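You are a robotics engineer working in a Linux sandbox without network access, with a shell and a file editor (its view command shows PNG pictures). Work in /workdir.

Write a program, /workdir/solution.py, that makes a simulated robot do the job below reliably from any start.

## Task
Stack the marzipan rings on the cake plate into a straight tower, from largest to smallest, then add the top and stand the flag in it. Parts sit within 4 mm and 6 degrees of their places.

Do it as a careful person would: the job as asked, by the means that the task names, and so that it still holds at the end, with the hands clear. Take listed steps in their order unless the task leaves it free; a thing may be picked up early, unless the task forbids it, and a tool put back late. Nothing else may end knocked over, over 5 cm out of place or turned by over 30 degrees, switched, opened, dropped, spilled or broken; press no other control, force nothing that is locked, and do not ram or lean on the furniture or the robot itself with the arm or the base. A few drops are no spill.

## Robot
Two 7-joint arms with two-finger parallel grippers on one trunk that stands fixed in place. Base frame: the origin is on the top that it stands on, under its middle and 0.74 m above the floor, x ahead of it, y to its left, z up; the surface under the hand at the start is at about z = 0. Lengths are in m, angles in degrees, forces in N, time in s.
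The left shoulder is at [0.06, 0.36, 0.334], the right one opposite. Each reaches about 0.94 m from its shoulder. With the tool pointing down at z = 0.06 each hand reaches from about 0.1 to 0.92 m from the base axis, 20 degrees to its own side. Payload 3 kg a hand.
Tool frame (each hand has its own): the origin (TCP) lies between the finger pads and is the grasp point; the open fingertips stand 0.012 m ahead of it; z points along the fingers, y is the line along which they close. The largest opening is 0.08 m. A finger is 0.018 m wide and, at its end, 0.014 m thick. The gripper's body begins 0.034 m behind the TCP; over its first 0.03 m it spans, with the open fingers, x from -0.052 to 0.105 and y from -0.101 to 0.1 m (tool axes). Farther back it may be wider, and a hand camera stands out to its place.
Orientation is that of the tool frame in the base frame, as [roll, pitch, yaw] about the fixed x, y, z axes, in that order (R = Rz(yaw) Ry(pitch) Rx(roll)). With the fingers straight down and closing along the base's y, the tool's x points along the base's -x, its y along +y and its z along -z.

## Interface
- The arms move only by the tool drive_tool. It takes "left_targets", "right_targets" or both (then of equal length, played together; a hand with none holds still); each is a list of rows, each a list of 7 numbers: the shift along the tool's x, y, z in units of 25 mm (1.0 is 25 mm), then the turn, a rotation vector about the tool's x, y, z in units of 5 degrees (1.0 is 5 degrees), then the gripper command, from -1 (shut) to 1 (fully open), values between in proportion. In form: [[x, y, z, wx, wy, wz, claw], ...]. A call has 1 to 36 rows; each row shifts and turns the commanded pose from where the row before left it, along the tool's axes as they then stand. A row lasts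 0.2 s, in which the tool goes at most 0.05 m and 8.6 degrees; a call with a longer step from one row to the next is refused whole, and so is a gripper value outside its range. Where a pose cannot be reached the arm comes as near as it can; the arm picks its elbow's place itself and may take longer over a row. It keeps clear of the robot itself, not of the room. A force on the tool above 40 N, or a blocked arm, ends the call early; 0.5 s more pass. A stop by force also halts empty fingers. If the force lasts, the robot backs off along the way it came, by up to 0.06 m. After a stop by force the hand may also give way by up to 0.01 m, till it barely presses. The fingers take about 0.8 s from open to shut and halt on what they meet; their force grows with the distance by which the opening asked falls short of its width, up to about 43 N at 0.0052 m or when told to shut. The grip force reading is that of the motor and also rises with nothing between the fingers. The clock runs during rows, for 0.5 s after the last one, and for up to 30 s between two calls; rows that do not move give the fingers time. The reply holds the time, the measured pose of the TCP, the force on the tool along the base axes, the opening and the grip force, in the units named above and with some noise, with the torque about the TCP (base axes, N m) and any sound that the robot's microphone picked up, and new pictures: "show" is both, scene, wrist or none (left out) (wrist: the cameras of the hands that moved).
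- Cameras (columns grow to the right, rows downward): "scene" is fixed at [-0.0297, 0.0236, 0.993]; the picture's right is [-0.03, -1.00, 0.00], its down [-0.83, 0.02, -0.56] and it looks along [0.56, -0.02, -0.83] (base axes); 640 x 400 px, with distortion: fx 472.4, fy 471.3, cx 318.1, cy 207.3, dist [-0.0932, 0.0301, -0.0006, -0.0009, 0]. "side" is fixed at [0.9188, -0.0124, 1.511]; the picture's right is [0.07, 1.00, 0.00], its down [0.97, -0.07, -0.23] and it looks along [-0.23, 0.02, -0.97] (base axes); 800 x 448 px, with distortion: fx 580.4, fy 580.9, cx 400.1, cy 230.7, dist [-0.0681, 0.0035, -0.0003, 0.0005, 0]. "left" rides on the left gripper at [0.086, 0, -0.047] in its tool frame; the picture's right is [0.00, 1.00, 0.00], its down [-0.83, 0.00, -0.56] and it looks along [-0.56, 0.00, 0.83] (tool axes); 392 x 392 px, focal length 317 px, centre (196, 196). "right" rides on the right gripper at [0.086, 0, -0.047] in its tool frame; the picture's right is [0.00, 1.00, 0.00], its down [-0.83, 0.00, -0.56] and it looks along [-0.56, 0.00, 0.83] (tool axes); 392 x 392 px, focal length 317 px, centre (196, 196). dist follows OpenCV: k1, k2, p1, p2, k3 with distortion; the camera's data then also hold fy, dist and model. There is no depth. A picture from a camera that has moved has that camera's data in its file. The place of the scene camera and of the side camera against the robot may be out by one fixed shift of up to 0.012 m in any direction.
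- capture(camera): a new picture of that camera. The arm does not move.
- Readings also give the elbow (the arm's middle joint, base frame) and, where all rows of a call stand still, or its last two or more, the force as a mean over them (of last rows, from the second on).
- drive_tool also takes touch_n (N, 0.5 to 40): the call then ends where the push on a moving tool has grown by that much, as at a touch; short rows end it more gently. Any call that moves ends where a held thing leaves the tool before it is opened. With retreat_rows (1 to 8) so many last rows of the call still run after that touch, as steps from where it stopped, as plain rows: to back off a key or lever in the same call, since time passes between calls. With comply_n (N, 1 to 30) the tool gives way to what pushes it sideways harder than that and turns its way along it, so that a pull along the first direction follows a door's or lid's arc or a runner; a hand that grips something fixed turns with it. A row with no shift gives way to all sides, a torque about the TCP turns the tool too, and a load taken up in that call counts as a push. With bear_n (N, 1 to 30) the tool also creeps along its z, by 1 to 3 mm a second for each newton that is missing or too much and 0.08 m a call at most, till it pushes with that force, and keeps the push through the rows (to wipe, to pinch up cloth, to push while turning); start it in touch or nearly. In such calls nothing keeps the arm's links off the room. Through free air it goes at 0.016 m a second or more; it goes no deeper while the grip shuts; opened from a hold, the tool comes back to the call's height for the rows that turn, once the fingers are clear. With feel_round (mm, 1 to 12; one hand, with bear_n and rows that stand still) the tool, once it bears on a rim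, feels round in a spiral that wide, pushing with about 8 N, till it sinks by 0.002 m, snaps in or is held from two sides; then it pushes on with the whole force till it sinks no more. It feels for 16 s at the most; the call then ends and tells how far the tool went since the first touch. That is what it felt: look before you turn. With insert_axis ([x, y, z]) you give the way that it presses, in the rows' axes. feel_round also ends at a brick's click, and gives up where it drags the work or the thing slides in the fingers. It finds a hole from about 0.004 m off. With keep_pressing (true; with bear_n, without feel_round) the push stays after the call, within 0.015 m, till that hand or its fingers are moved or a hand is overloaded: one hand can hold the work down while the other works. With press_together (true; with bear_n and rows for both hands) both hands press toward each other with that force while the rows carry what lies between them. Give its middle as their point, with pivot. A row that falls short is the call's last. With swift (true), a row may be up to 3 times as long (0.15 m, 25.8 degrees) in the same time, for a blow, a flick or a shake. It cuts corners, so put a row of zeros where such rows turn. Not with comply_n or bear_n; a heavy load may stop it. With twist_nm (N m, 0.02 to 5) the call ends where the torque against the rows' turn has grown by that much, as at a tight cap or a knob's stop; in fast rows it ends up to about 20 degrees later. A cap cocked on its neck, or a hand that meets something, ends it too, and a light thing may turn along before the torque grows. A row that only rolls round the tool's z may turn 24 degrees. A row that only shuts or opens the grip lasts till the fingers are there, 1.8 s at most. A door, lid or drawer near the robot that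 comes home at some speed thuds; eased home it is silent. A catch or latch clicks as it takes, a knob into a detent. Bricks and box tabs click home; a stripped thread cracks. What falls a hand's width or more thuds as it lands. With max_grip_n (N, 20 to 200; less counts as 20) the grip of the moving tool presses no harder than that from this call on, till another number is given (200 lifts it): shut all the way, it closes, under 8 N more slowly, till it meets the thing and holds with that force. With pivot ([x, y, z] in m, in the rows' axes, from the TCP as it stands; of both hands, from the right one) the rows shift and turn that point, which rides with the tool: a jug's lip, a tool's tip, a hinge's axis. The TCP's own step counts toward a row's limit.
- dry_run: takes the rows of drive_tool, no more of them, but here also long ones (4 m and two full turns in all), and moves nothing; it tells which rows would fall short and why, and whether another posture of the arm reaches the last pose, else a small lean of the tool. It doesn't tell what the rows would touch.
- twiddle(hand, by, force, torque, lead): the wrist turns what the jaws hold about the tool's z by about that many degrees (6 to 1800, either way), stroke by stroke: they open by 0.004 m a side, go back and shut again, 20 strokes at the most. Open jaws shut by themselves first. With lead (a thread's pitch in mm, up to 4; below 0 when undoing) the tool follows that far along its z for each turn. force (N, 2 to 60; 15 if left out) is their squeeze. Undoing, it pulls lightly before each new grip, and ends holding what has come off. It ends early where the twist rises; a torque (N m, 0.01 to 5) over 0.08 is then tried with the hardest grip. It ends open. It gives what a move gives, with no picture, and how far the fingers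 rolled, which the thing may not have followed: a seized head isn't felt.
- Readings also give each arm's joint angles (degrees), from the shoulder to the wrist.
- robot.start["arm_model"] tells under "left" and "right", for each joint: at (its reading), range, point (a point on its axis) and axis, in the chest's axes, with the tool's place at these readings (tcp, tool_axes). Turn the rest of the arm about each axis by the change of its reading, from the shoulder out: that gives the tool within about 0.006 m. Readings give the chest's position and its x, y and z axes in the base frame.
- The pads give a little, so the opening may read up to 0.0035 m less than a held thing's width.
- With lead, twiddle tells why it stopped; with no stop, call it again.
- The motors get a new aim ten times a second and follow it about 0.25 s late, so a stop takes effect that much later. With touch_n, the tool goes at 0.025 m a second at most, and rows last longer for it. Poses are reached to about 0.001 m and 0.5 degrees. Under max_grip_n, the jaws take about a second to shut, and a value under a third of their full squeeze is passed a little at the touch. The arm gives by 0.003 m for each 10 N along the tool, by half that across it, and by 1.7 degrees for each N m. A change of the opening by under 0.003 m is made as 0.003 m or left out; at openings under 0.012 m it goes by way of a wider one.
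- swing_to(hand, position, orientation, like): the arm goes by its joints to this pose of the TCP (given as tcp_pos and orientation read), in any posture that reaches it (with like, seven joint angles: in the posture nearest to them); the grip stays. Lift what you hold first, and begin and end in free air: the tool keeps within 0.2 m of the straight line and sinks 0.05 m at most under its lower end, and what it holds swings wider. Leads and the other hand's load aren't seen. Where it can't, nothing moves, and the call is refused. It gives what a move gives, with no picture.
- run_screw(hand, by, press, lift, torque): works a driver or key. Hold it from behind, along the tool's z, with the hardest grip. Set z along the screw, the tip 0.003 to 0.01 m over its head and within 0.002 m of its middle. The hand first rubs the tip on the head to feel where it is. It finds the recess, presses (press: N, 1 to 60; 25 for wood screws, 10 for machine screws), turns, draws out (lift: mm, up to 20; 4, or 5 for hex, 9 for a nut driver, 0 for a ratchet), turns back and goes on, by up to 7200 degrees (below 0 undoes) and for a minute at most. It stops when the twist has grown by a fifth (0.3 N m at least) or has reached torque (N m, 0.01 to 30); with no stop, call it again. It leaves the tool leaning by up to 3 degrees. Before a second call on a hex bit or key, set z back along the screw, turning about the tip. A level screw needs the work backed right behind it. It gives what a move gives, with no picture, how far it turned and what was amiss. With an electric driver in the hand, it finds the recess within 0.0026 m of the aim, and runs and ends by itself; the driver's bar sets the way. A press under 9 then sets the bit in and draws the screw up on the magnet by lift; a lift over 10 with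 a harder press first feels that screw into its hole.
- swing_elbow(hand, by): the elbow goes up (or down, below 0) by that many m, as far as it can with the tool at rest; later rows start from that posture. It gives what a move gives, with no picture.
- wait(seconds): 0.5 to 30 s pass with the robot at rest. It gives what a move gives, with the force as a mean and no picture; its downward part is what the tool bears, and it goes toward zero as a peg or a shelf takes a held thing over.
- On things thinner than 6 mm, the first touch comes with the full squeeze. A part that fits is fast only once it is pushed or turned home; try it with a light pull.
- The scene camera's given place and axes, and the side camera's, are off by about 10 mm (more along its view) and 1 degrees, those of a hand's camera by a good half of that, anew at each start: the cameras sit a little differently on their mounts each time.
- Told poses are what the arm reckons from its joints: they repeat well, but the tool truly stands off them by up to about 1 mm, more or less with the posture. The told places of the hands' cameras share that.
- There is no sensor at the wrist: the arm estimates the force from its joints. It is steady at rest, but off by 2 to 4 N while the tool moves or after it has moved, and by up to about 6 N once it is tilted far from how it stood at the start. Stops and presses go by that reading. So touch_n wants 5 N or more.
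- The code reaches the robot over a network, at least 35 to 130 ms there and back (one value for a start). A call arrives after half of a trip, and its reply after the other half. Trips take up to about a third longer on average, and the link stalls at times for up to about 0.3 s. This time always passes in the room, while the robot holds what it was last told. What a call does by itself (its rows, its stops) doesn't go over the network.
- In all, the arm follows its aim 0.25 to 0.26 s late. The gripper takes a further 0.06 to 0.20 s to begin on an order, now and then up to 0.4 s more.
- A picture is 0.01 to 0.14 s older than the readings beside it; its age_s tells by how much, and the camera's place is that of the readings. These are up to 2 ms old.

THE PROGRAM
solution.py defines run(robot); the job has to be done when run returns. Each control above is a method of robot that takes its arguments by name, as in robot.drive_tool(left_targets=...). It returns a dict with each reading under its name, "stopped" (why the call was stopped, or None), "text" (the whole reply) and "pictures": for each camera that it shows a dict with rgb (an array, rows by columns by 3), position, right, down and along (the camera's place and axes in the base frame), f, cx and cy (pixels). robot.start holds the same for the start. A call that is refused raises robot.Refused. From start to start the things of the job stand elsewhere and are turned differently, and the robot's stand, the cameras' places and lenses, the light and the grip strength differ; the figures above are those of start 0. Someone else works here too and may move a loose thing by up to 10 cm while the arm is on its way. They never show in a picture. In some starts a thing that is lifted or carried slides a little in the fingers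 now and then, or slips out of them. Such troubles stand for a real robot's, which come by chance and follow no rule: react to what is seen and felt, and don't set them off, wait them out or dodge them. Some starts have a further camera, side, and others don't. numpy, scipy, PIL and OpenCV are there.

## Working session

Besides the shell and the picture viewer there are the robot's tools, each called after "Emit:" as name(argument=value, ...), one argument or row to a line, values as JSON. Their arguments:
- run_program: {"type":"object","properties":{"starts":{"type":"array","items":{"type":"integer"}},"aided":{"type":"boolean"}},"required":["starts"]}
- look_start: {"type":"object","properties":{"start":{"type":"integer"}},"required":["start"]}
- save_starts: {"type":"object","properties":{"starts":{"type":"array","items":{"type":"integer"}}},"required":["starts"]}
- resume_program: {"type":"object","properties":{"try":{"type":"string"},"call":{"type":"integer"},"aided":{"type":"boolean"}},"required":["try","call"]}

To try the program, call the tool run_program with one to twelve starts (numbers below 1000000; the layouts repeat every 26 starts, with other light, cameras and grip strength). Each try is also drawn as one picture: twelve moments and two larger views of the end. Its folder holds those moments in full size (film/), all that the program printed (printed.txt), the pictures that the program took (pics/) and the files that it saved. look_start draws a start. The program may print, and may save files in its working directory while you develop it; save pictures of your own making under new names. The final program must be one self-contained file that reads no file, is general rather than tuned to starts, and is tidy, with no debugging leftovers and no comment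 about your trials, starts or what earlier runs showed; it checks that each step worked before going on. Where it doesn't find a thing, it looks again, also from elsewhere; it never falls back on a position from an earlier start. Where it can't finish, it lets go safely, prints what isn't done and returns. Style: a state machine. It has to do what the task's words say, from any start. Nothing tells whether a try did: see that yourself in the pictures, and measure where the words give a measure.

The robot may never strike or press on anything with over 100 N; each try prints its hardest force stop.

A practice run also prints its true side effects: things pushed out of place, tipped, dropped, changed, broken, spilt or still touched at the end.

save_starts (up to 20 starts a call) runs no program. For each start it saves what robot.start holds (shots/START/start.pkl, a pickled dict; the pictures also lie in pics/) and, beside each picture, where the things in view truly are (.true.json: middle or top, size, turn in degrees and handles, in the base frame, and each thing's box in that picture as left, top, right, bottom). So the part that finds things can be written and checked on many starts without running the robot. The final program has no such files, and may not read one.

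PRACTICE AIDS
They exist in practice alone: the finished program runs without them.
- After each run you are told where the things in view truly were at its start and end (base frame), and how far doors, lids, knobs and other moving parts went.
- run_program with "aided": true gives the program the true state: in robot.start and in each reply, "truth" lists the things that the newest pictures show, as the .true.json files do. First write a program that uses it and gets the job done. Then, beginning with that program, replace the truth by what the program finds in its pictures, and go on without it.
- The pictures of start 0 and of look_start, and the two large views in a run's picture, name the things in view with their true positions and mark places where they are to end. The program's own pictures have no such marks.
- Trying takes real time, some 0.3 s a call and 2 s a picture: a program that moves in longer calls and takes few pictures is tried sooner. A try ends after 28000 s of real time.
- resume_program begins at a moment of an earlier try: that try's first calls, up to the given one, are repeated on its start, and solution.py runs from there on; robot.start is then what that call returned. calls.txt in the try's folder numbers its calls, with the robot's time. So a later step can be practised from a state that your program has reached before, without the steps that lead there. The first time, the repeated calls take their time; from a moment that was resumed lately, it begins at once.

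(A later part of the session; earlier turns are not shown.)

```bash
cd /workdir/dev; ls -la; wc -l p*.py; cat build.sh; cat p1_shapes.py
```

```text
total 172
drwxr-xr-x  2 agent agent  4096 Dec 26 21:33 .
drwxr-xr-x 10 agent agent  4096 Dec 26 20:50 ..
-rw-r--r--  1 agent agent  7087 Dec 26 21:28 _e.py
-rwxr-xr-x  1 agent agent   203 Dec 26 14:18 build.sh
-rw-r--r--  1 agent agent  5551 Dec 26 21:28 common.py
-rw-r--r--  1 agent agent  6350 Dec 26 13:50 explore_005.py
-rw-r--r--  1 agent agent  2572 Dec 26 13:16 explore_lib.py
-rw-r--r--  1 agent agent  1076 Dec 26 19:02 extra_drop.py
-rw-r--r--  1 agent agent   414 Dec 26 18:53 extra_ring0.py
-rw-r--r--  1 agent agent   794 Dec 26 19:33 extra_towerdrop.py
-rw-r--r--  1 agent agent 11313 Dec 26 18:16 p1_shapes.py
-rw-r--r--  1 agent agent 21080 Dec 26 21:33 p2_vision.py
-rw-r--r--  1 agent agent 12016 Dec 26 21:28 p3_motion.py
-rw-r--r--  1 agent agent  5616 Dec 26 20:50 p4_grips.py
-rw-r--r--  1 agent agent 27123 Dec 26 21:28 p5_job.py
-rw-r--r--  1 agent agent  2345 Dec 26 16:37 plantest.py
-rw-r--r--  1 agent agent  6369 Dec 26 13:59 profilefit.py
-rw-r--r--  1 agent agent  1656 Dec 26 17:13 resume.py
-rw-r--r--  1 agent agent  4635 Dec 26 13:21 shapefit.py
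-rw-r--r--  1 agent agent   793 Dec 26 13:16 sheet.py
-rw-r--r--  1 agent agent   181 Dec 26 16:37 sub.py
-rw-r--r--  1 agent agent  3052 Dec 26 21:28 tail_dev.py
  273 p1_shapes.py
  452 p2_vision.py
  260 p3_motion.py
  123 p4_grips.py
  582 p5_job.py
   34 plantest.py
  110 profilefit.py
 1834 total
#!/bin/bash
cd /workdir
cat dev/p[0-9]_*.py > solution.py
[ "$1" = dev ] && cat dev/tail_dev.py >> solution.py
python3 -c "import ast;ast.parse(open('/workdir/solution.py').read())" && wc -l solution.py
"""Stack the marzipan rings on the cake plate, add the top and stand the flag in it.

Every part is round about an axis, so each is found by fitting its outline to the
pictures of the hand cameras.  The same fit calibrates those cameras, tells how a part
lies in the fingers and checks it once it is set down.  Lengths are in metres and
angles in degrees; a part's place is the middle of its underside.
"""
from collections import Counter, namedtuple
from itertools import product

import cv2
import numpy as np
from scipy.ndimage import map_coordinates
from scipy.optimize import least_squares
from scipy.spatial.transform import Rotation

MM = 0.001
UP = np.array([0.0, 0.0, 1.0])


# ------------------------------------------------------------------ geometry

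def unit(v):
    return v / np.maximum(np.linalg.norm(v, axis=-1, keepdims=True), 1e-12)


def turn(axis, degrees):
    return Rotation.from_euler(axis, degrees, degrees=True).as_matrix()


def rotation(vector):
    return Rotation.from_rotvec(vector).as_matrix()


def lean_vector(axis):
    """Rotation vector of the shortest turn from straight up to the axis."""
    hinge = np.array([-axis[1], axis[0], 0.0])
    return unit(hinge) * np.arctan2(np.linalg.norm(hinge), axis[2])


def angle_between(a, b):
    return float(np.degrees(np.arccos(np.clip(a @ b, -1, 1))))


def spokes(count):
    """Unit vectors spread evenly round the z axis."""
    angles = np.arange(count) * 2 * np.pi / count
    return np.stack([np.cos(angles), np.sin(angles), np.zeros(count)], axis=1)


def box_distance(points, low, high):
    """Distance of points from a box, below zero inside it."""
    beyond = np.maximum(np.subtract(low, points), np.subtract(points, high))
    return np.linalg.norm(np.maximum(beyond, 0), axis=-1) + np.minimum(beyond.max(axis=-1), 0)


def box_corners(low, high):
    return np.array(list(product(*zip(low, high))))


def apart(a, b):
    """Level distance between two places."""
    return float(np.linalg.norm((a - b)[:2]))


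class Pose(namedtuple("Pose", "pos axes")):
    """A place with three axes (the columns of a rotation matrix)."""

    def shifted(self, offset):
        return Pose(self.pos + offset, self.axes)

    def backed(self, distance):
        return self.shifted(-distance * self.axes[:, 2])

    def local(self, points):
        return (points - self.pos) @ self.axes

    def world(self, points):
        return self.pos + np.asarray(points) @ self.axes.T


TOOL = Pose(np.zeros(3), np.eye(3))


# -------------------------------------------------------------------- shapes

# An outline is where the line of sight grazes a profile of (radius, height) corners,
# from outside (side 1) or inside (side -1).  The channel falls across it in the
# direction of `fall`.  With `facing`, it only counts where a surface with that normal
# faces the camera.  A `stark` one also shows against marzipan behind it.
Outline = namedtuple("Outline", "profile side channel fall facing stark",
                     defaults=(1, None, False))
# A probe tells a shape roughly from above: the channel is high on one circle at this
# height and low on the others.
Probe = namedtuple("Probe", "channel height high lows")


def profile(*corners):
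    return np.array(corners, dtype=float) * MM


class Shape:
    def __init__(self, name, outer, outlines, probe, inner=None):
        self.name, self.outlines, self.probe = name, outlines, probe
        self.radius, self.height = outer.max(axis=0)
        self.levels = np.linspace(0, self.height, int(self.height / (4 * MM)) + 2)
        self.outer = np.interp(self.levels, outer[:, 1], outer[:, 0])
        self.inner = (np.zeros_like(self.levels) if inner is None
                      else np.interp(self.levels, inner[:, 1], inner[:, 0]))
        self.surface = np.concatenate([
            spokes(int(radius / MM) + 4) * radius + UP * z
            for radii in (self.outer, self.inner) for radius, z in zip(radii, self.levels)
            if radius > 0])


WALL = 18 * MM
RING_OUTSIDE = profile((6.3, 0), (8.9, 1.1), (8.8, 11.6), (6.5, 15.7), (2, 17))
RING_INSIDE = profile((-5, 0), (-7.6, 1.1), (-8.4, 5.8), (-8.1, 11.6), (-5.9, 15.7), (-2, 17))


def ring_shape(diameter):
    middle = (diameter - WALL) / 2
    outer, inner = RING_OUTSIDE + [middle, 0], RING_INSIDE + [middle, 0]
    return Shape(f"{diameter / MM:.0f} mm ring", outer,
                 [Outline(outer, 1, "crust"), Outline(inner, -1, "crust", -1, (-1, 0)),
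                  Outline(inner, -1, "crust", -1, (1, 0), True)],
                 Probe("crust", 8 * MM, middle, (middle + 17 * MM, max(middle - 15 * MM, 0))),
                 inner)


RINGS = [ring_shape(diameter * MM) for diameter in range(145, 50, -10)]

TOP_BODY = profile((19.4, 0), (20.9, 2), (20.8, 16), (16.9, 22), (11, 25.3), (4.5, 27.5))
TOP = Shape("top", TOP_BODY,
            [Outline(TOP_BODY[:3], 1, "warmth", 1, (0.8, 0.6)),
             Outline(TOP_BODY[3:4], 1, "warmth", -1, (0.8, 0.6), True),
             Outline(TOP_BODY[3:5], 1, "colour", 1, (-0.75, -0.66), True),
             Outline(TOP_BODY[5:], 1, "warmth", 1, (-1, 0), True)],
            Probe("warmth", 13 * MM, 14 * MM, (30 * MM,)))

PLATE_FLOOR = 11 * MM
PLATE = Shape("plate", profile((88, 0), (92, 14), (92, 18)),
              [Outline(profile((85.4, 17.5)), 1, "white")],
              Probe("red", 16 * MM, 80 * MM, (92 * MM,)),
              profile((1, 0), (1, 10), (79, 12), (86, 18)))

HOLDER_BODY = profile((13.8, 0), (13.8, 15))
HOLDER = Shape("flag holder", HOLDER_BODY, [Outline(HOLDER_BODY[1:], 1, "red")],
               Probe("green", 12 * MM, 8 * MM, (22 * MM,)))

POLE_RADIUS = 2 * MM
FLAG = Shape("flag", profile((2, 0), (2, 95), (6.15, 96), (6.15, 106)),
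             [Outline(profile((6.15, 96)), 1, "brass", 1, (1, 0)),
              Outline(profile((2, 4.8)), 1, "straw", 1, (1, 0))], None)
CLOTH = np.array([(out, z) for out in range(6, 47, 4) for z in range(57, 90, 4)]) * MM


class Body:
    """A shape at a place.

    `side` points to the flag's cloth, or to where a ring has been gripped: that leaves
    its opposite side a little out of round.
    """

    def __init__(self, shape, pos, axis=UP, side=(0, 0, 0)):
        self.shape, self.side = shape, np.array(side, dtype=float)
        self.pos, self.axis = np.array(pos, dtype=float), unit(np.array(axis, dtype=float))

    def copy(self):
        return Body(self.shape, self.pos, self.axis, self.side)

    def upright(self, pos):
        return Body(self.shape, pos, UP, self.side)

    @property
    def frame(self):
        return Pose(self.pos, rotation(lean_vector(self.axis)))

    @property
    def middle(self):
        return self.pos + self.axis * self.shape.height / 2

    @property
    def tilt(self):
        return angle_between(self.axis, UP)

    def carried(self, start, end):
        """The body after the motion that takes one pose to another."""
        spin = end.axes @ start.axes.T
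        return Body(self.shape, end.world(start.local(self.pos)), spin @ self.axis,
                    spin @ self.side)

    def swung(self, vector, height):
        """The body turned by a rotation vector about the point at this height on its axis."""
        pivot = self.pos + height * self.axis
        return self.carried(Pose(pivot, np.eye(3)), Pose(pivot, rotation(vector)))

    @property
    def lowest(self):
        return self.pos[2] - self.shape.radius * np.sin(np.radians(self.tilt))

    def cloth_points(self, direction):
        out = unit(direction - (direction @ self.axis) * self.axis)
        return self.pos + CLOTH[:, :1] * out + CLOTH[:, 1:] * self.axis

    def points(self):
        points = self.frame.world(self.shape.surface)
        if self.shape is FLAG:
            return np.concatenate([points, self.cloth_points(self.side)])
        return points

    def covers(self, eye, points, margin):
        """Which lines of sight through the points meet the body, before or behind them."""
        frame, shape = self.frame, self.shape
        eye, rays = frame.local(eye), (points - eye) @ frame.axes
        rise = np.where(np.abs(rays[:, 2:]) > 1e-9, rays[:, 2:], 1e-9)
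        reach = (shape.levels - eye[2]) / rise
        radii = np.hypot(eye[0] + reach * rays[:, :1], eye[1] + reach * rays[:, 1:2])
        hits = (((radii < shape.outer + margin) & (reach > 0)).any(axis=1)
                & (radii > shape.inner - margin).any(axis=1))
        if shape is FLAG:
            cloth = frame.local(self.cloth_points(self.side)) - eye
            misses = np.linalg.norm(np.cross(unit(rays)[:, None], cloth), axis=-1)
            hits |= misses.min(axis=1) < margin + 3 * MM
        return hits

    def struck(self, eye, rays):
        """Where rays from above first meet the body, and which of them do."""
        frame, shape = self.frame, self.shape
        start, steps = frame.local(eye), rays @ frame.axes
        levels = np.arange(shape.height, 0, -0.2 * MM)
        reach = (levels - start[2]) / np.minimum(steps[:, 2:], -1e-3)
        radii = np.hypot(start[0] + reach * steps[:, :1], start[1] + reach * steps[:, 1:2])
        inside = ((radii < np.interp(levels, shape.levels, shape.outer))
                  & (radii > np.interp(levels, shape.levels, shape.inner)))
        first = reach[np.arange(len(rays)), inside.argmax(axis=1)]
        return eye + first[:, None] * rays, inside.any(axis=1)

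    def outlines(self, eye):
        """Yield each outline seen from the eye with its points and their normals."""
        frame = self.frame
        local_eye = frame.local(eye)
        for outline in self.shape.outlines:
            corners = outline.profile
            out = spokes(int(np.clip(corners[:, 0].max() / MM * 2.5, 28, 140)))
            sight = np.arctan2(corners[:, 0] - (out @ local_eye)[:, None],
                               local_eye[2] - corners[:, 1])
            grazed = np.argmax(outline.side * sight, axis=1)
            sight = sight[np.arange(len(out)), grazed, None]
            points = out * corners[grazed, :1] + UP * corners[grazed, 1:]
            normals = outline.fall * (out * np.cos(sight) + UP * np.sin(sight))
            keep = (out @ (self.side @ frame.axes) > -0.3) | (self.shape is FLAG)
            if outline.facing:
                surface = out * outline.facing[0] + UP * outline.facing[1]
                keep &= (unit(local_eye - points) * surface).sum(axis=1) > 0
            if outline.side < 0:
                keep &= ~self.covers(eye, frame.world(points + 0.8 * MM * normals), 0)
            yield outline, frame.world(points[keep]), normals[keep] @ frame.axes.T
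        if self.shape is FLAG:
            across = unit(np.cross(self.axis, self.pos - eye))
            for normal in (across, -across):
                heights = np.arange(7, 88 if normal @ self.side < 0.1 else 50, 4) * MM
                yield (Outline(None, 1, "straw"),
                       self.pos + heights[:, None] * self.axis + POLE_RADIUS * normal,
                       np.tile(normal, (len(heights), 1)))


def finger_boxes(gap):
    """Tip and root of the finger on the tool's +y side, as boxes in the tool frame."""
    return (([-9 * MM, gap / 2, -0.06], [9 * MM, gap / 2 + 14 * MM, 12 * MM]),
            ([-11 * MM, gap / 2 + 4 * MM, -0.06], [11 * MM, gap / 2 + 28 * MM, -12 * MM]))
```

```bash
cd /workdir/dev; cat p2_vision.py
```

```text
# -------------------------------------------------------------------- vision

CHANNELS = {
    "red": lambda r, g, b: r,
    "green": lambda r, g, b: g,
    "warmth": lambda r, g, b: r - b,
    "white": lambda r, g, b: 3 * r - 2 * b,
    "icing": lambda r, g, b: b / (r + 30),
    "straw": lambda r, g, b: r + g - b,
    "brass": lambda r, g, b: -200 * b / (g + 10),
    "cloth": lambda r, g, b: r - 2 * g + b / 2,
}


# The tool's pose as told, and how it shifts and turns with each of the first six joints.
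Posture = namedtuple("Posture", "told screws")


class Picture:
    """A hand camera's picture.  Its pose follows the calibration of that camera."""

    def __init__(self, camera, shot, posture, gap):
        self.camera, self.gap = camera, gap
        axes = Camera.axes_of(shot) @ camera.told.axes.T
        self.posture = Posture(Pose(posture.told.pos, axes), posture.screws)
        self.focal, self.centre = shot["f"], np.array([shot["cx"], shot["cy"]]) - 0.5
        self.rgb = np.asarray(shot["rgb"], dtype=np.float32)
        self.size = np.array(self.rgb.shape[1::-1])
        self.crusts = {}

    @property
    def tool(self):
        return self.camera.tool(self.posture)

    @property
    def pose(self):
        tool, mount = self.tool, self.camera.mount
        return Pose(tool.world(mount.pos), tool.axes @ mount.axes)

    def project(self, points):
        """Pixels and depths of points."""
        local = self.pose.local(points)
        depth = np.maximum(local[..., 2], 0.01)
        return self.centre + self.focal * local[..., :2] / depth[..., None], depth

    def channel(self, name, depth):
        """Warmth is red less blue; crust is warmth with the icing lines filled in."""
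        if name == "colour":
            return self.rgb
        if name != "crust":
            return np.ascontiguousarray(CHANNELS[name](*np.moveaxis(self.rgb, -1, 0)))
        warmth = self.channel("warmth", depth)
        width = (int(2.5 * MM * self.focal / depth) | 1) + 2
        if width not in self.crusts:
            disc = cv2.getStructuringElement(cv2.MORPH_ELLIPSE, (width, width))
            self.crusts[width] = cv2.morphologyEx(warmth, cv2.MORPH_CLOSE, disc)
        return self.crusts[width]

    def shows(self, points, border=3):
        """Which points lie inside the picture and clear of the fingers."""
        pixels, depth = self.project(points)
        seen = ((pixels > border) & (pixels < self.size - 1 - border)).all(axis=-1) & (depth > 0.02)
        eye = self.camera.mount.pos
        rays = self.tool.local(points) - eye
        rays[np.abs(rays) < 1e-9] = 1e-9
        margin = self.camera.doubt + 1.5 * MM
        for mirror in ([1, 1, 1], [1, -1, 1]):
            for low, high in finger_boxes(self.gap):
                near = (np.subtract(low, margin) - eye * mirror) / (rays * mirror)
                far = (np.add(high, margin) - eye * mirror) / (rays * mirror)
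                seen &= np.minimum(near, far).max(axis=-1) > np.maximum(near, far).min(axis=-1)
        return seen

    def overlooks(self, body):
        """Whether the body is seen steeply enough to be measured."""
        return angle_between(unit(self.pose.pos - body.middle), UP) < 50

    def lines_up(self, one, other):
        """Whether two bodies lie on about the same line of sight."""
        eye = self.pose.pos
        return np.linalg.norm(np.cross(unit(one.middle - eye), other.middle - eye)) < 0.02

    def read(self, image, pixels):
        pixels = pixels.astype(np.float32)
        return cv2.remap(image, pixels[..., 0], pixels[..., 1], cv2.INTER_LINEAR,
                         borderMode=cv2.BORDER_REPLICATE)

    def from_above(self, channel, z, cell):
        """The channel on the level plane at z: (values with NaN where unseen, places)."""
        eye = self.pose.pos
        ahead = self.pose.axes[:, 2]
        depth = (eye[2] - z) / max(-ahead[2], 0.5)
        steps = np.arange(-0.85 * depth, 0.85 * depth, cell)
        places = np.stack(np.meshgrid(steps, steps, [0.0], indexing="ij"), axis=-1)[:, :, 0]
        places += eye + depth * ahead
        places[..., 2] = z
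        image = cv2.GaussianBlur(self.channel(channel, depth), (0, 0),
                                 0.4 * cell * self.focal / depth)
        values = self.read(image, self.project(places)[0])
        values[~self.shows(places, 0)] = np.nan
        return values, places


JOINT_SPREAD = 0.2
TOOL_SPREAD = 0.6


class Camera:
    """A hand camera's mount as told, and twelve errors: the mount's pose and the joints' zeros."""

    def __init__(self, tool, shot):
        self.told = Pose(tool.local(np.array(shot["position"])), tool.axes.T @ self.axes_of(shot))
        self.errors = np.zeros(12)
        self.doubt = 6 * MM

    @property
    def mount(self):
        return Pose(self.told.world(self.errors[:3]), self.told.axes @ rotation(self.errors[3:6]))

    def tool(self, posture):
        shift, spin = (self.errors[6:] @ posture.screws).reshape(2, 3)
        return Pose(posture.told.pos + shift, rotation(spin) @ posture.told.axes)

    @staticmethod
    def stiffness(postures):
        """How firmly the errors are held to zero.  Those of the joints nearly cancel at the tool."""
        spread = np.repeat([10 * MM, np.radians(0.8), np.radians(JOINT_SPREAD)], [3, 3, 6])
        stiffness = np.diag(spread ** -2.0)
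        shifts = [posture.screws[:, :3] / (TOOL_SPREAD * MM) for posture in postures]
        stiffness[6:, 6:] += np.mean([shift @ shift.T for shift in shifts], axis=0)
        return stiffness

    @staticmethod
    def axes_of(shot):
        axes = np.stack([shot["right"], shot["down"], shot["along"]], axis=1)
        return Rotation.from_matrix(axes).as_matrix()


Edges = namedtuple("Edges", "points normals pixels found seen")
EDGE_STEP = 20
EDGE_BLOOM = 0.4


def find_edges(picture, body, others, reach):
    """Search the picture across the body's outlines, up to `reach` to either side."""
    eye, axes = picture.pose
    results = [(np.zeros((0, 3)), np.zeros((0, 2)), np.zeros((0, 2)), np.zeros(0, dtype=bool))]
    total = 0
    for outline, points, normals in body.outlines(eye):
        total += len(points)
        keep = picture.shows(points)
        for other in others:
            if not outline.stark or other.middle[2] > body.middle[2] - 8 * MM:
                keep &= ~other.covers(eye, points + MM * normals, 1.2 * MM)
        if not keep.any():
            continue
        points, normals = points[keep], unit((normals[keep] @ axes)[:, :2])
        pixels, depth = picture.project(points)
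        depth = np.median(depth)
        span = max(2.5, reach * picture.focal / depth)
        offsets = np.arange(-round(2 * span) - 3, round(2 * span) + 4) / 2
        lines = pixels[:, None] + offsets[:, None] * normals[:, None]
        along = (normals[:, ::-1] * [1, -1])[:, None]
        image = picture.channel(outline.channel, depth)
        values = sum(picture.read(image, lines + k * along) for k in (-0.8, 0, 0.8)) / 3
        steps = values[:, :-6] - values[:, 6:]
        sharp = steps + values[:, 2:-4] - values[:, 4:-2]
        if outline.channel == "colour":
            steps, sharp = (np.linalg.norm(v, axis=-1) for v in (steps, sharp))
        offsets = offsets[3:-3]
        peaks = (sharp[:, 1:-1] >= sharp[:, :-2]) & (sharp[:, 1:-1] > sharp[:, 2:])
        liking = peaks * sharp[:, 1:-1] * np.exp(-0.6 * (offsets[1:-1] / span) ** 2)
        rows, best = np.arange(len(points)), liking.argmax(axis=1) + 1
        before, at, after = (sharp[rows, best + k] for k in (-1, 0, 1))
        shift = offsets[best] + 0.25 * (before - after) / np.minimum(before - 2 * at + after, -1e-6)
        found = (liking.max(axis=1) > 0) & (steps[rows, best] > EDGE_STEP)
        results.append((body.frame.local(points), normals,
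                        pixels + np.where(found, shift - EDGE_BLOOM, 0)[:, None] * normals, found))
    points, normals, pixels, found = map(np.concatenate, zip(*results))
    return Edges(points, normals, pixels, found, len(points) / total)


def edge_misses(picture, body, edges):
    """Miss of each edge point, in units of its usual scatter, and that unit in pixels."""
    pixels, depth = picture.project(body.frame.world(edges.points))
    scatter = np.hypot(0.5, 0.3 * MM * picture.focal / depth)
    return ((pixels - edges.pixels) * edges.normals).sum(axis=1) / scatter, scatter


class Match(namedtuple("Match", "body share seen")):
    """`seen` is how much of the outline was in view, `share` how much of that was there."""

    @property
    def merit(self):
        return self.share * min(self.seen / 0.25, 1)

    def good(self, seen=0.35):
        return self.seen >= seen and self.share >= 0.65


def compare(pictures, body, others):
    hits, seen = [], 0
    for picture in pictures:
        edges = find_edges(picture, body, others, 1.5 * MM)
        hits.extend(edges.found & (np.abs(edge_misses(picture, body, edges)[0]) < 2.2))
        seen += edges.seen
    return Match(body, sum(hits) / max(len(hits), 1), seen)


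# What is known of a body beforehand: the spreads along three axes of its point at the
# height `pivot`, and of its tilt about these axes.
Belief = namedtuple("Belief", "shift tilt pivot axes", defaults=(0, np.eye(3)))
LEVEL = Belief((0.03, 0.03, 0.5 * MM), (0.3, 0.3, 0.3))
LOOSE = Belief((0.03, 0.03, 6 * MM), (12, 12, 12))
NEARBY = Belief((3 * MM, 3 * MM, MM), (1, 1, 1))
STACKED = Belief((4 * MM, 4 * MM, 0.3 * MM), (0.2, 0.2, 0.2))
STANDING = Belief((MM, MM, 1.5 * MM), (4, 4, 4))
WIDEST = np.array([16, 12, 8, 5, 3, 1.5, 1.5]) * MM
WIDE = np.array([8, 5, 3, 1.5, 1.5]) * MM
NARROW = np.array([4, 2, 1.5]) * MM
SHARED_ERROR = 3


def fit(sightings, beliefs, others=(), reaches=WIDE, camera=None):
    """Move bodies, and calibrate a camera if given, till outlines and edges agree.

    `sightings` are (picture, body) pairs; `beliefs` maps each body to its Belief.
    """
    slots = {body: slice(6 * i, 6 * i + 6) for i, body in enumerate(beliefs)}
    believed = {body: body.copy() for body in beliefs}
    size = 6 * len(beliefs) + (12 if camera else 0)
    for reach in reaches:
        measured = [(picture, body, find_edges(picture, body,
                                               [o for o in others if o is not body], reach))
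                    for picture, body in sightings]
        for _ in range(3):
            normal, pull = np.zeros((size, size)), np.zeros(size)
            for picture, body, edges in measured:
                misses, scatter = edge_misses(picture, body, edges)
                points = body.frame.world(edges.points)
                local = picture.pose.local(points)
                across = (edges.normals * local[:, :2]).sum(axis=1) / local[:, 2]
                slope = np.column_stack([edges.normals, -across])
                slope *= (picture.focal / local[:, 2] / scatter)[:, None]
                in_base = slope @ picture.pose.axes.T
                rows = np.zeros((len(points), size))
                rows[:, slots[body]] = np.hstack([in_base, np.cross(points - body.pos, in_base)])
                if camera:
                    told, screws = picture.posture
                    by_tool = np.hstack([in_base, np.cross(points - told.pos, in_base)])
                    rows[:, -12:] = -np.hstack([slope, np.cross(local, slope), by_tool @ screws.T])
                weights = edges.found / (1 + (misses * MM / reach) ** 2) / SHARED_ERROR ** 2
                normal += rows.T @ (rows * weights[:, None])
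                pull -= rows.T @ (misses * weights)
            for body, belief in beliefs.items():
                axes = np.kron(np.eye(2), belief.axes)
                spread = np.concatenate([belief.shift, np.radians(belief.tilt)])
                lever = np.eye(6)
                lever[:3, 3:] = np.cross(belief.pivot * body.axis, np.eye(3))
                stiffness = lever.T @ axes @ np.diag(spread ** -2.0) @ axes.T @ lever
                drift = np.concatenate([body.pos - believed[body].pos,
                                        np.cross(believed[body].axis, body.axis)])
                normal[slots[body], slots[body]] += stiffness
                pull[slots[body]] -= stiffness @ drift
            if camera:
                stiffness = camera.stiffness([picture.posture for picture, _ in sightings])
                normal[-12:, -12:] += stiffness
                pull[-12:] -= stiffness @ camera.errors
            step = np.linalg.solve(normal, pull)
            for body, slot in slots.items():
                body.pos = body.pos + step[slot][:3]
                body.axis = rotation(step[slot][3:]) @ body.axis
            if camera:
                camera.errors = camera.errors + step[-12:]


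def match(pictures, guess, belief, others, reaches=WIDE):
    body = guess.copy()
    fit([(picture, body) for picture in pictures], {body: belief}, others, reaches)
    return compare(pictures, body, others)


def best_match(pictures, guesses, belief, others, reaches=WIDE):
    """Fit from one guess after another, till one of them leaves no doubt."""
    best = None
    for guess in guesses:
        found = match(pictures, guess, belief, others, reaches)
        if not best or found.merit > best.merit + 0.04:
            best = found
        if best.share > 0.88:
            break
    return best


def match_loose(pictures, guess, others):
    """Fit a part that may lean.  The smaller it is, the farther it leans over an edge."""
    shape = guess.shape
    if shape is FLAG:
        guesses = [guess.upright(guess.pos).swung(0.07 * hinge, 0) for hinge in spokes(6)]
        return best_match(pictures, [guess, *guesses], STANDING, others)
    found = match(pictures, guess, LOOSE, others)
    if found.share > 0.8 or shape.radius > 0.035:
        return found
    lower = guess.upright(guess.middle - UP * (shape.height / 2 + 4 * MM))
    guesses = [lower.swung(hinge * 9 * MM / shape.radius, shape.height / 2) for hinge in spokes(6)]
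    return best_match(pictures, [found.body, *guesses], LOOSE, others, WIDEST[1:])


def match_holder(pictures, guess):
    guesses = [guess.upright(guess.pos + out * radius)
               for radius in (0.011, 0.022) for out in spokes(round(radius / 0.0018))]
    return best_match(pictures, [guess, *guesses], LEVEL, ())


def match_held(picture, load, pivot, others):
    """Fit the top or the flag, which may have slid or swung in the fingers since the grip."""
    body = load.carried(TOOL, picture.tool)
    belief = Belief((0.7 * MM, 0.7 * MM, 3 * MM), (0.7, 0.7, 1), pivot, picture.tool.axes)
    found = match([picture], body, belief, others, WIDE[1:])
    if body.shape is TOP and found.share > 0.75:
        return found
    guesses = [body.swung(np.radians(swing) * picture.tool.axes[:, 1], pivot)
               for swing in sorted(range(-40, 41, 4), key=abs)]
    return best_match([picture], guesses, belief._replace(tilt=(0.7, 3, 1)), others, WIDE[1:])


class Imprint:
    """A ring's icing as seen when it is gripped, to follow it in the fingers.

    A slide is six numbers: a shift and a rotation vector in the tool frame.
    """

    SPREAD = np.array([5 * MM, 2 * MM, 5 * MM, 0.1, 0.2, 0.07])
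    SLIDES = np.array(list(product(np.arange(-9, 10, 1.5) * MM, [0], np.arange(-3, 13, 1.5) * MM,
                                   np.arange(-3, 4) * 0.07, np.arange(-4, 5) * 0.09, [0])))

    def __init__(self, picture, load):
        self.body, self.slide = load, np.zeros(6)
        body = load.carried(TOOL, picture.tool)
        grid = np.stack(np.meshgrid(*(np.arange(0, n, 3) for n in picture.size)), axis=-1)
        pixels = grid.reshape(-1, 2)
        rays = np.column_stack([(pixels - picture.centre) / picture.focal, np.ones(len(pixels))])
        points, hit = body.struck(picture.pose.pos, rays @ picture.pose.axes.T)
        hit = (hit & picture.shows(points)).reshape(grid.shape[:2]).astype(np.uint8)
        inner = cv2.erode(hit, np.ones((5, 5))).ravel() > 0
        self.points = picture.tool.local(points[inner])
        self.looks = [self.sample(picture, image, self.slide, self.points)
                      for image in self.images(picture)]

    @staticmethod
    def images(picture):
        image = picture.channel("icing", 1)
        return [cv2.GaussianBlur(image, (0, 0), blur) for blur in (3, 1)]

    @staticmethod
    def sample(picture, image, slides, points):
        """The image at the points after each slide, with mean 0 and spread 1."""
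        moved = points @ np.swapaxes(rotation(slides[..., 3:]), -1, -2) + slides[..., None, :3]
        pixels = picture.project(picture.tool.world(moved))[0]
        values = map_coordinates(image, [pixels[..., 1], pixels[..., 0]], order=1, mode="nearest")
        values -= values.mean(axis=-1, keepdims=True)
        return values / (values.std(axis=-1, keepdims=True) + 1e-6)

    def follow(self, picture):
        """The part as it now lies in the tool frame, or None if it is not recognised."""
        images = self.images(picture)
        seen = np.flatnonzero(picture.shows(picture.tool.world(self.points), 0))

        def refine(slide):
            for image, look in zip(images, self.looks):
                def misses(scaled):
                    values = self.sample(picture, image, scaled * self.SPREAD, self.points[seen])
                    return np.concatenate([np.tanh(values - look[seen]) / 2, scaled])

                slide = least_squares(misses, slide / self.SPREAD, diff_step=1e-3,
                                      xtol=1e-3).x * self.SPREAD
            values = self.sample(picture, images[1], slide, self.points[seen])
            return np.mean(values * self.looks[1][seen]), slide

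        likeness, slide = refine(self.slide)
        if likeness < 0.85:
            few = seen[::len(seen) // 300 + 1]
            rough = self.sample(picture, images[0], self.SLIDES, self.points[few]) @ self.looks[0][few]
            likeness, slide = max([(likeness, slide), *map(refine, self.SLIDES[np.argsort(-rough)[:6]])],
                                  key=lambda result: result[0])
        self.likeness = likeness
        if likeness < 0.6:
            return None
        self.slide = slide
        return self.body.carried(TOOL, Pose(slide[:3], rotation(slide[3:])))


def likely_places(picture, shape, z, count):
    """Places on the level z where the picture looks most like the shape."""
    probe, cell = shape.probe, 2.5 * MM
    values, places = picture.from_above(probe.channel, z + probe.height, cell)
    rim = int(max(probe.lows) / cell) + 2
    padded = np.pad(values, rim, constant_values=np.nan)

    def shifted(offset):
        row, column = rim + np.round(offset[:2] / cell).astype(int)
        return padded[row:row + values.shape[0], column:column + values.shape[1]]

    score = np.zeros_like(values)
    for out in spokes(24):
        low = np.max([shifted(out * radius) for radius in probe.lows], axis=0)
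        score += np.nan_to_num(np.clip(shifted(out * probe.high) - low, -20, 70)) / 24
    score = cv2.GaussianBlur(score, (0, 0), 1)
    peaks = np.argwhere((score == cv2.dilate(score, np.ones((9, 9)))) & (score > 14))
    peaks = sorted(map(tuple, peaks), key=lambda peak: -score[peak])
    return [places[peak] - UP * probe.height for peak in peaks[:count]]


def cloth_share(pictures, flag, direction):
    """Share of a cloth flying in this direction that shows red in the pictures."""
    points = flag.cloth_points(direction)
    red = []
    for picture in pictures:
        pixels = picture.project(points)[0][None]
        values = picture.read(picture.channel("cloth", 1), pixels)[0]
        red.extend(values[picture.shows(points)] > 40)
    return sum(red) / max(len(red), len(points))


def fly_cloth(pictures, flag):
    """Turn the flag's cloth to where the pictures show it; return how much of it they show."""
    directions = spokes(36) @ flag.frame.axes.T
    shares = np.array([cloth_share(pictures, flag, direction) for direction in directions])
    best = np.argmax(shares + (np.roll(shares, 1) + np.roll(shares, -1)) / 2)
    flag.side = directions[best]
    return shares[best]


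BOARD_HEIGHT = 11.2 * MM
# The board's corners, measured from the flag holder, which is a part of it.
BOARD = (np.array([-0.295, -0.481]), np.array([0.045, 0.379]))


def board_contrast(picture, board):
    """How clearly the picture shows the edges of a dark board at this pose."""
    corners = np.column_stack([box_corners(*BOARD)[[0, 1, 3, 2]], np.zeros(4)])
    sides = np.roll(corners, -1, axis=0) - corners
    rim = corners + np.linspace(0.05, 0.95, 25)[:, None, None] * sides
    outward = 9 * MM * unit(np.cross(UP, sides))
    inside, outside = (board.world(rim + k * outward).reshape(-1, 3) for k in (-1, 1))
    inner, outer = (picture.read(picture.rgb, picture.project(points)[0][None])[0]
                    for points in (inside, outside))
    steps = np.minimum(np.linalg.norm(outer - inner, axis=1), 60)
    steps = steps[picture.shows(inside) & picture.shows(outside)]
    return steps.sum() / max(len(steps), 30)
```

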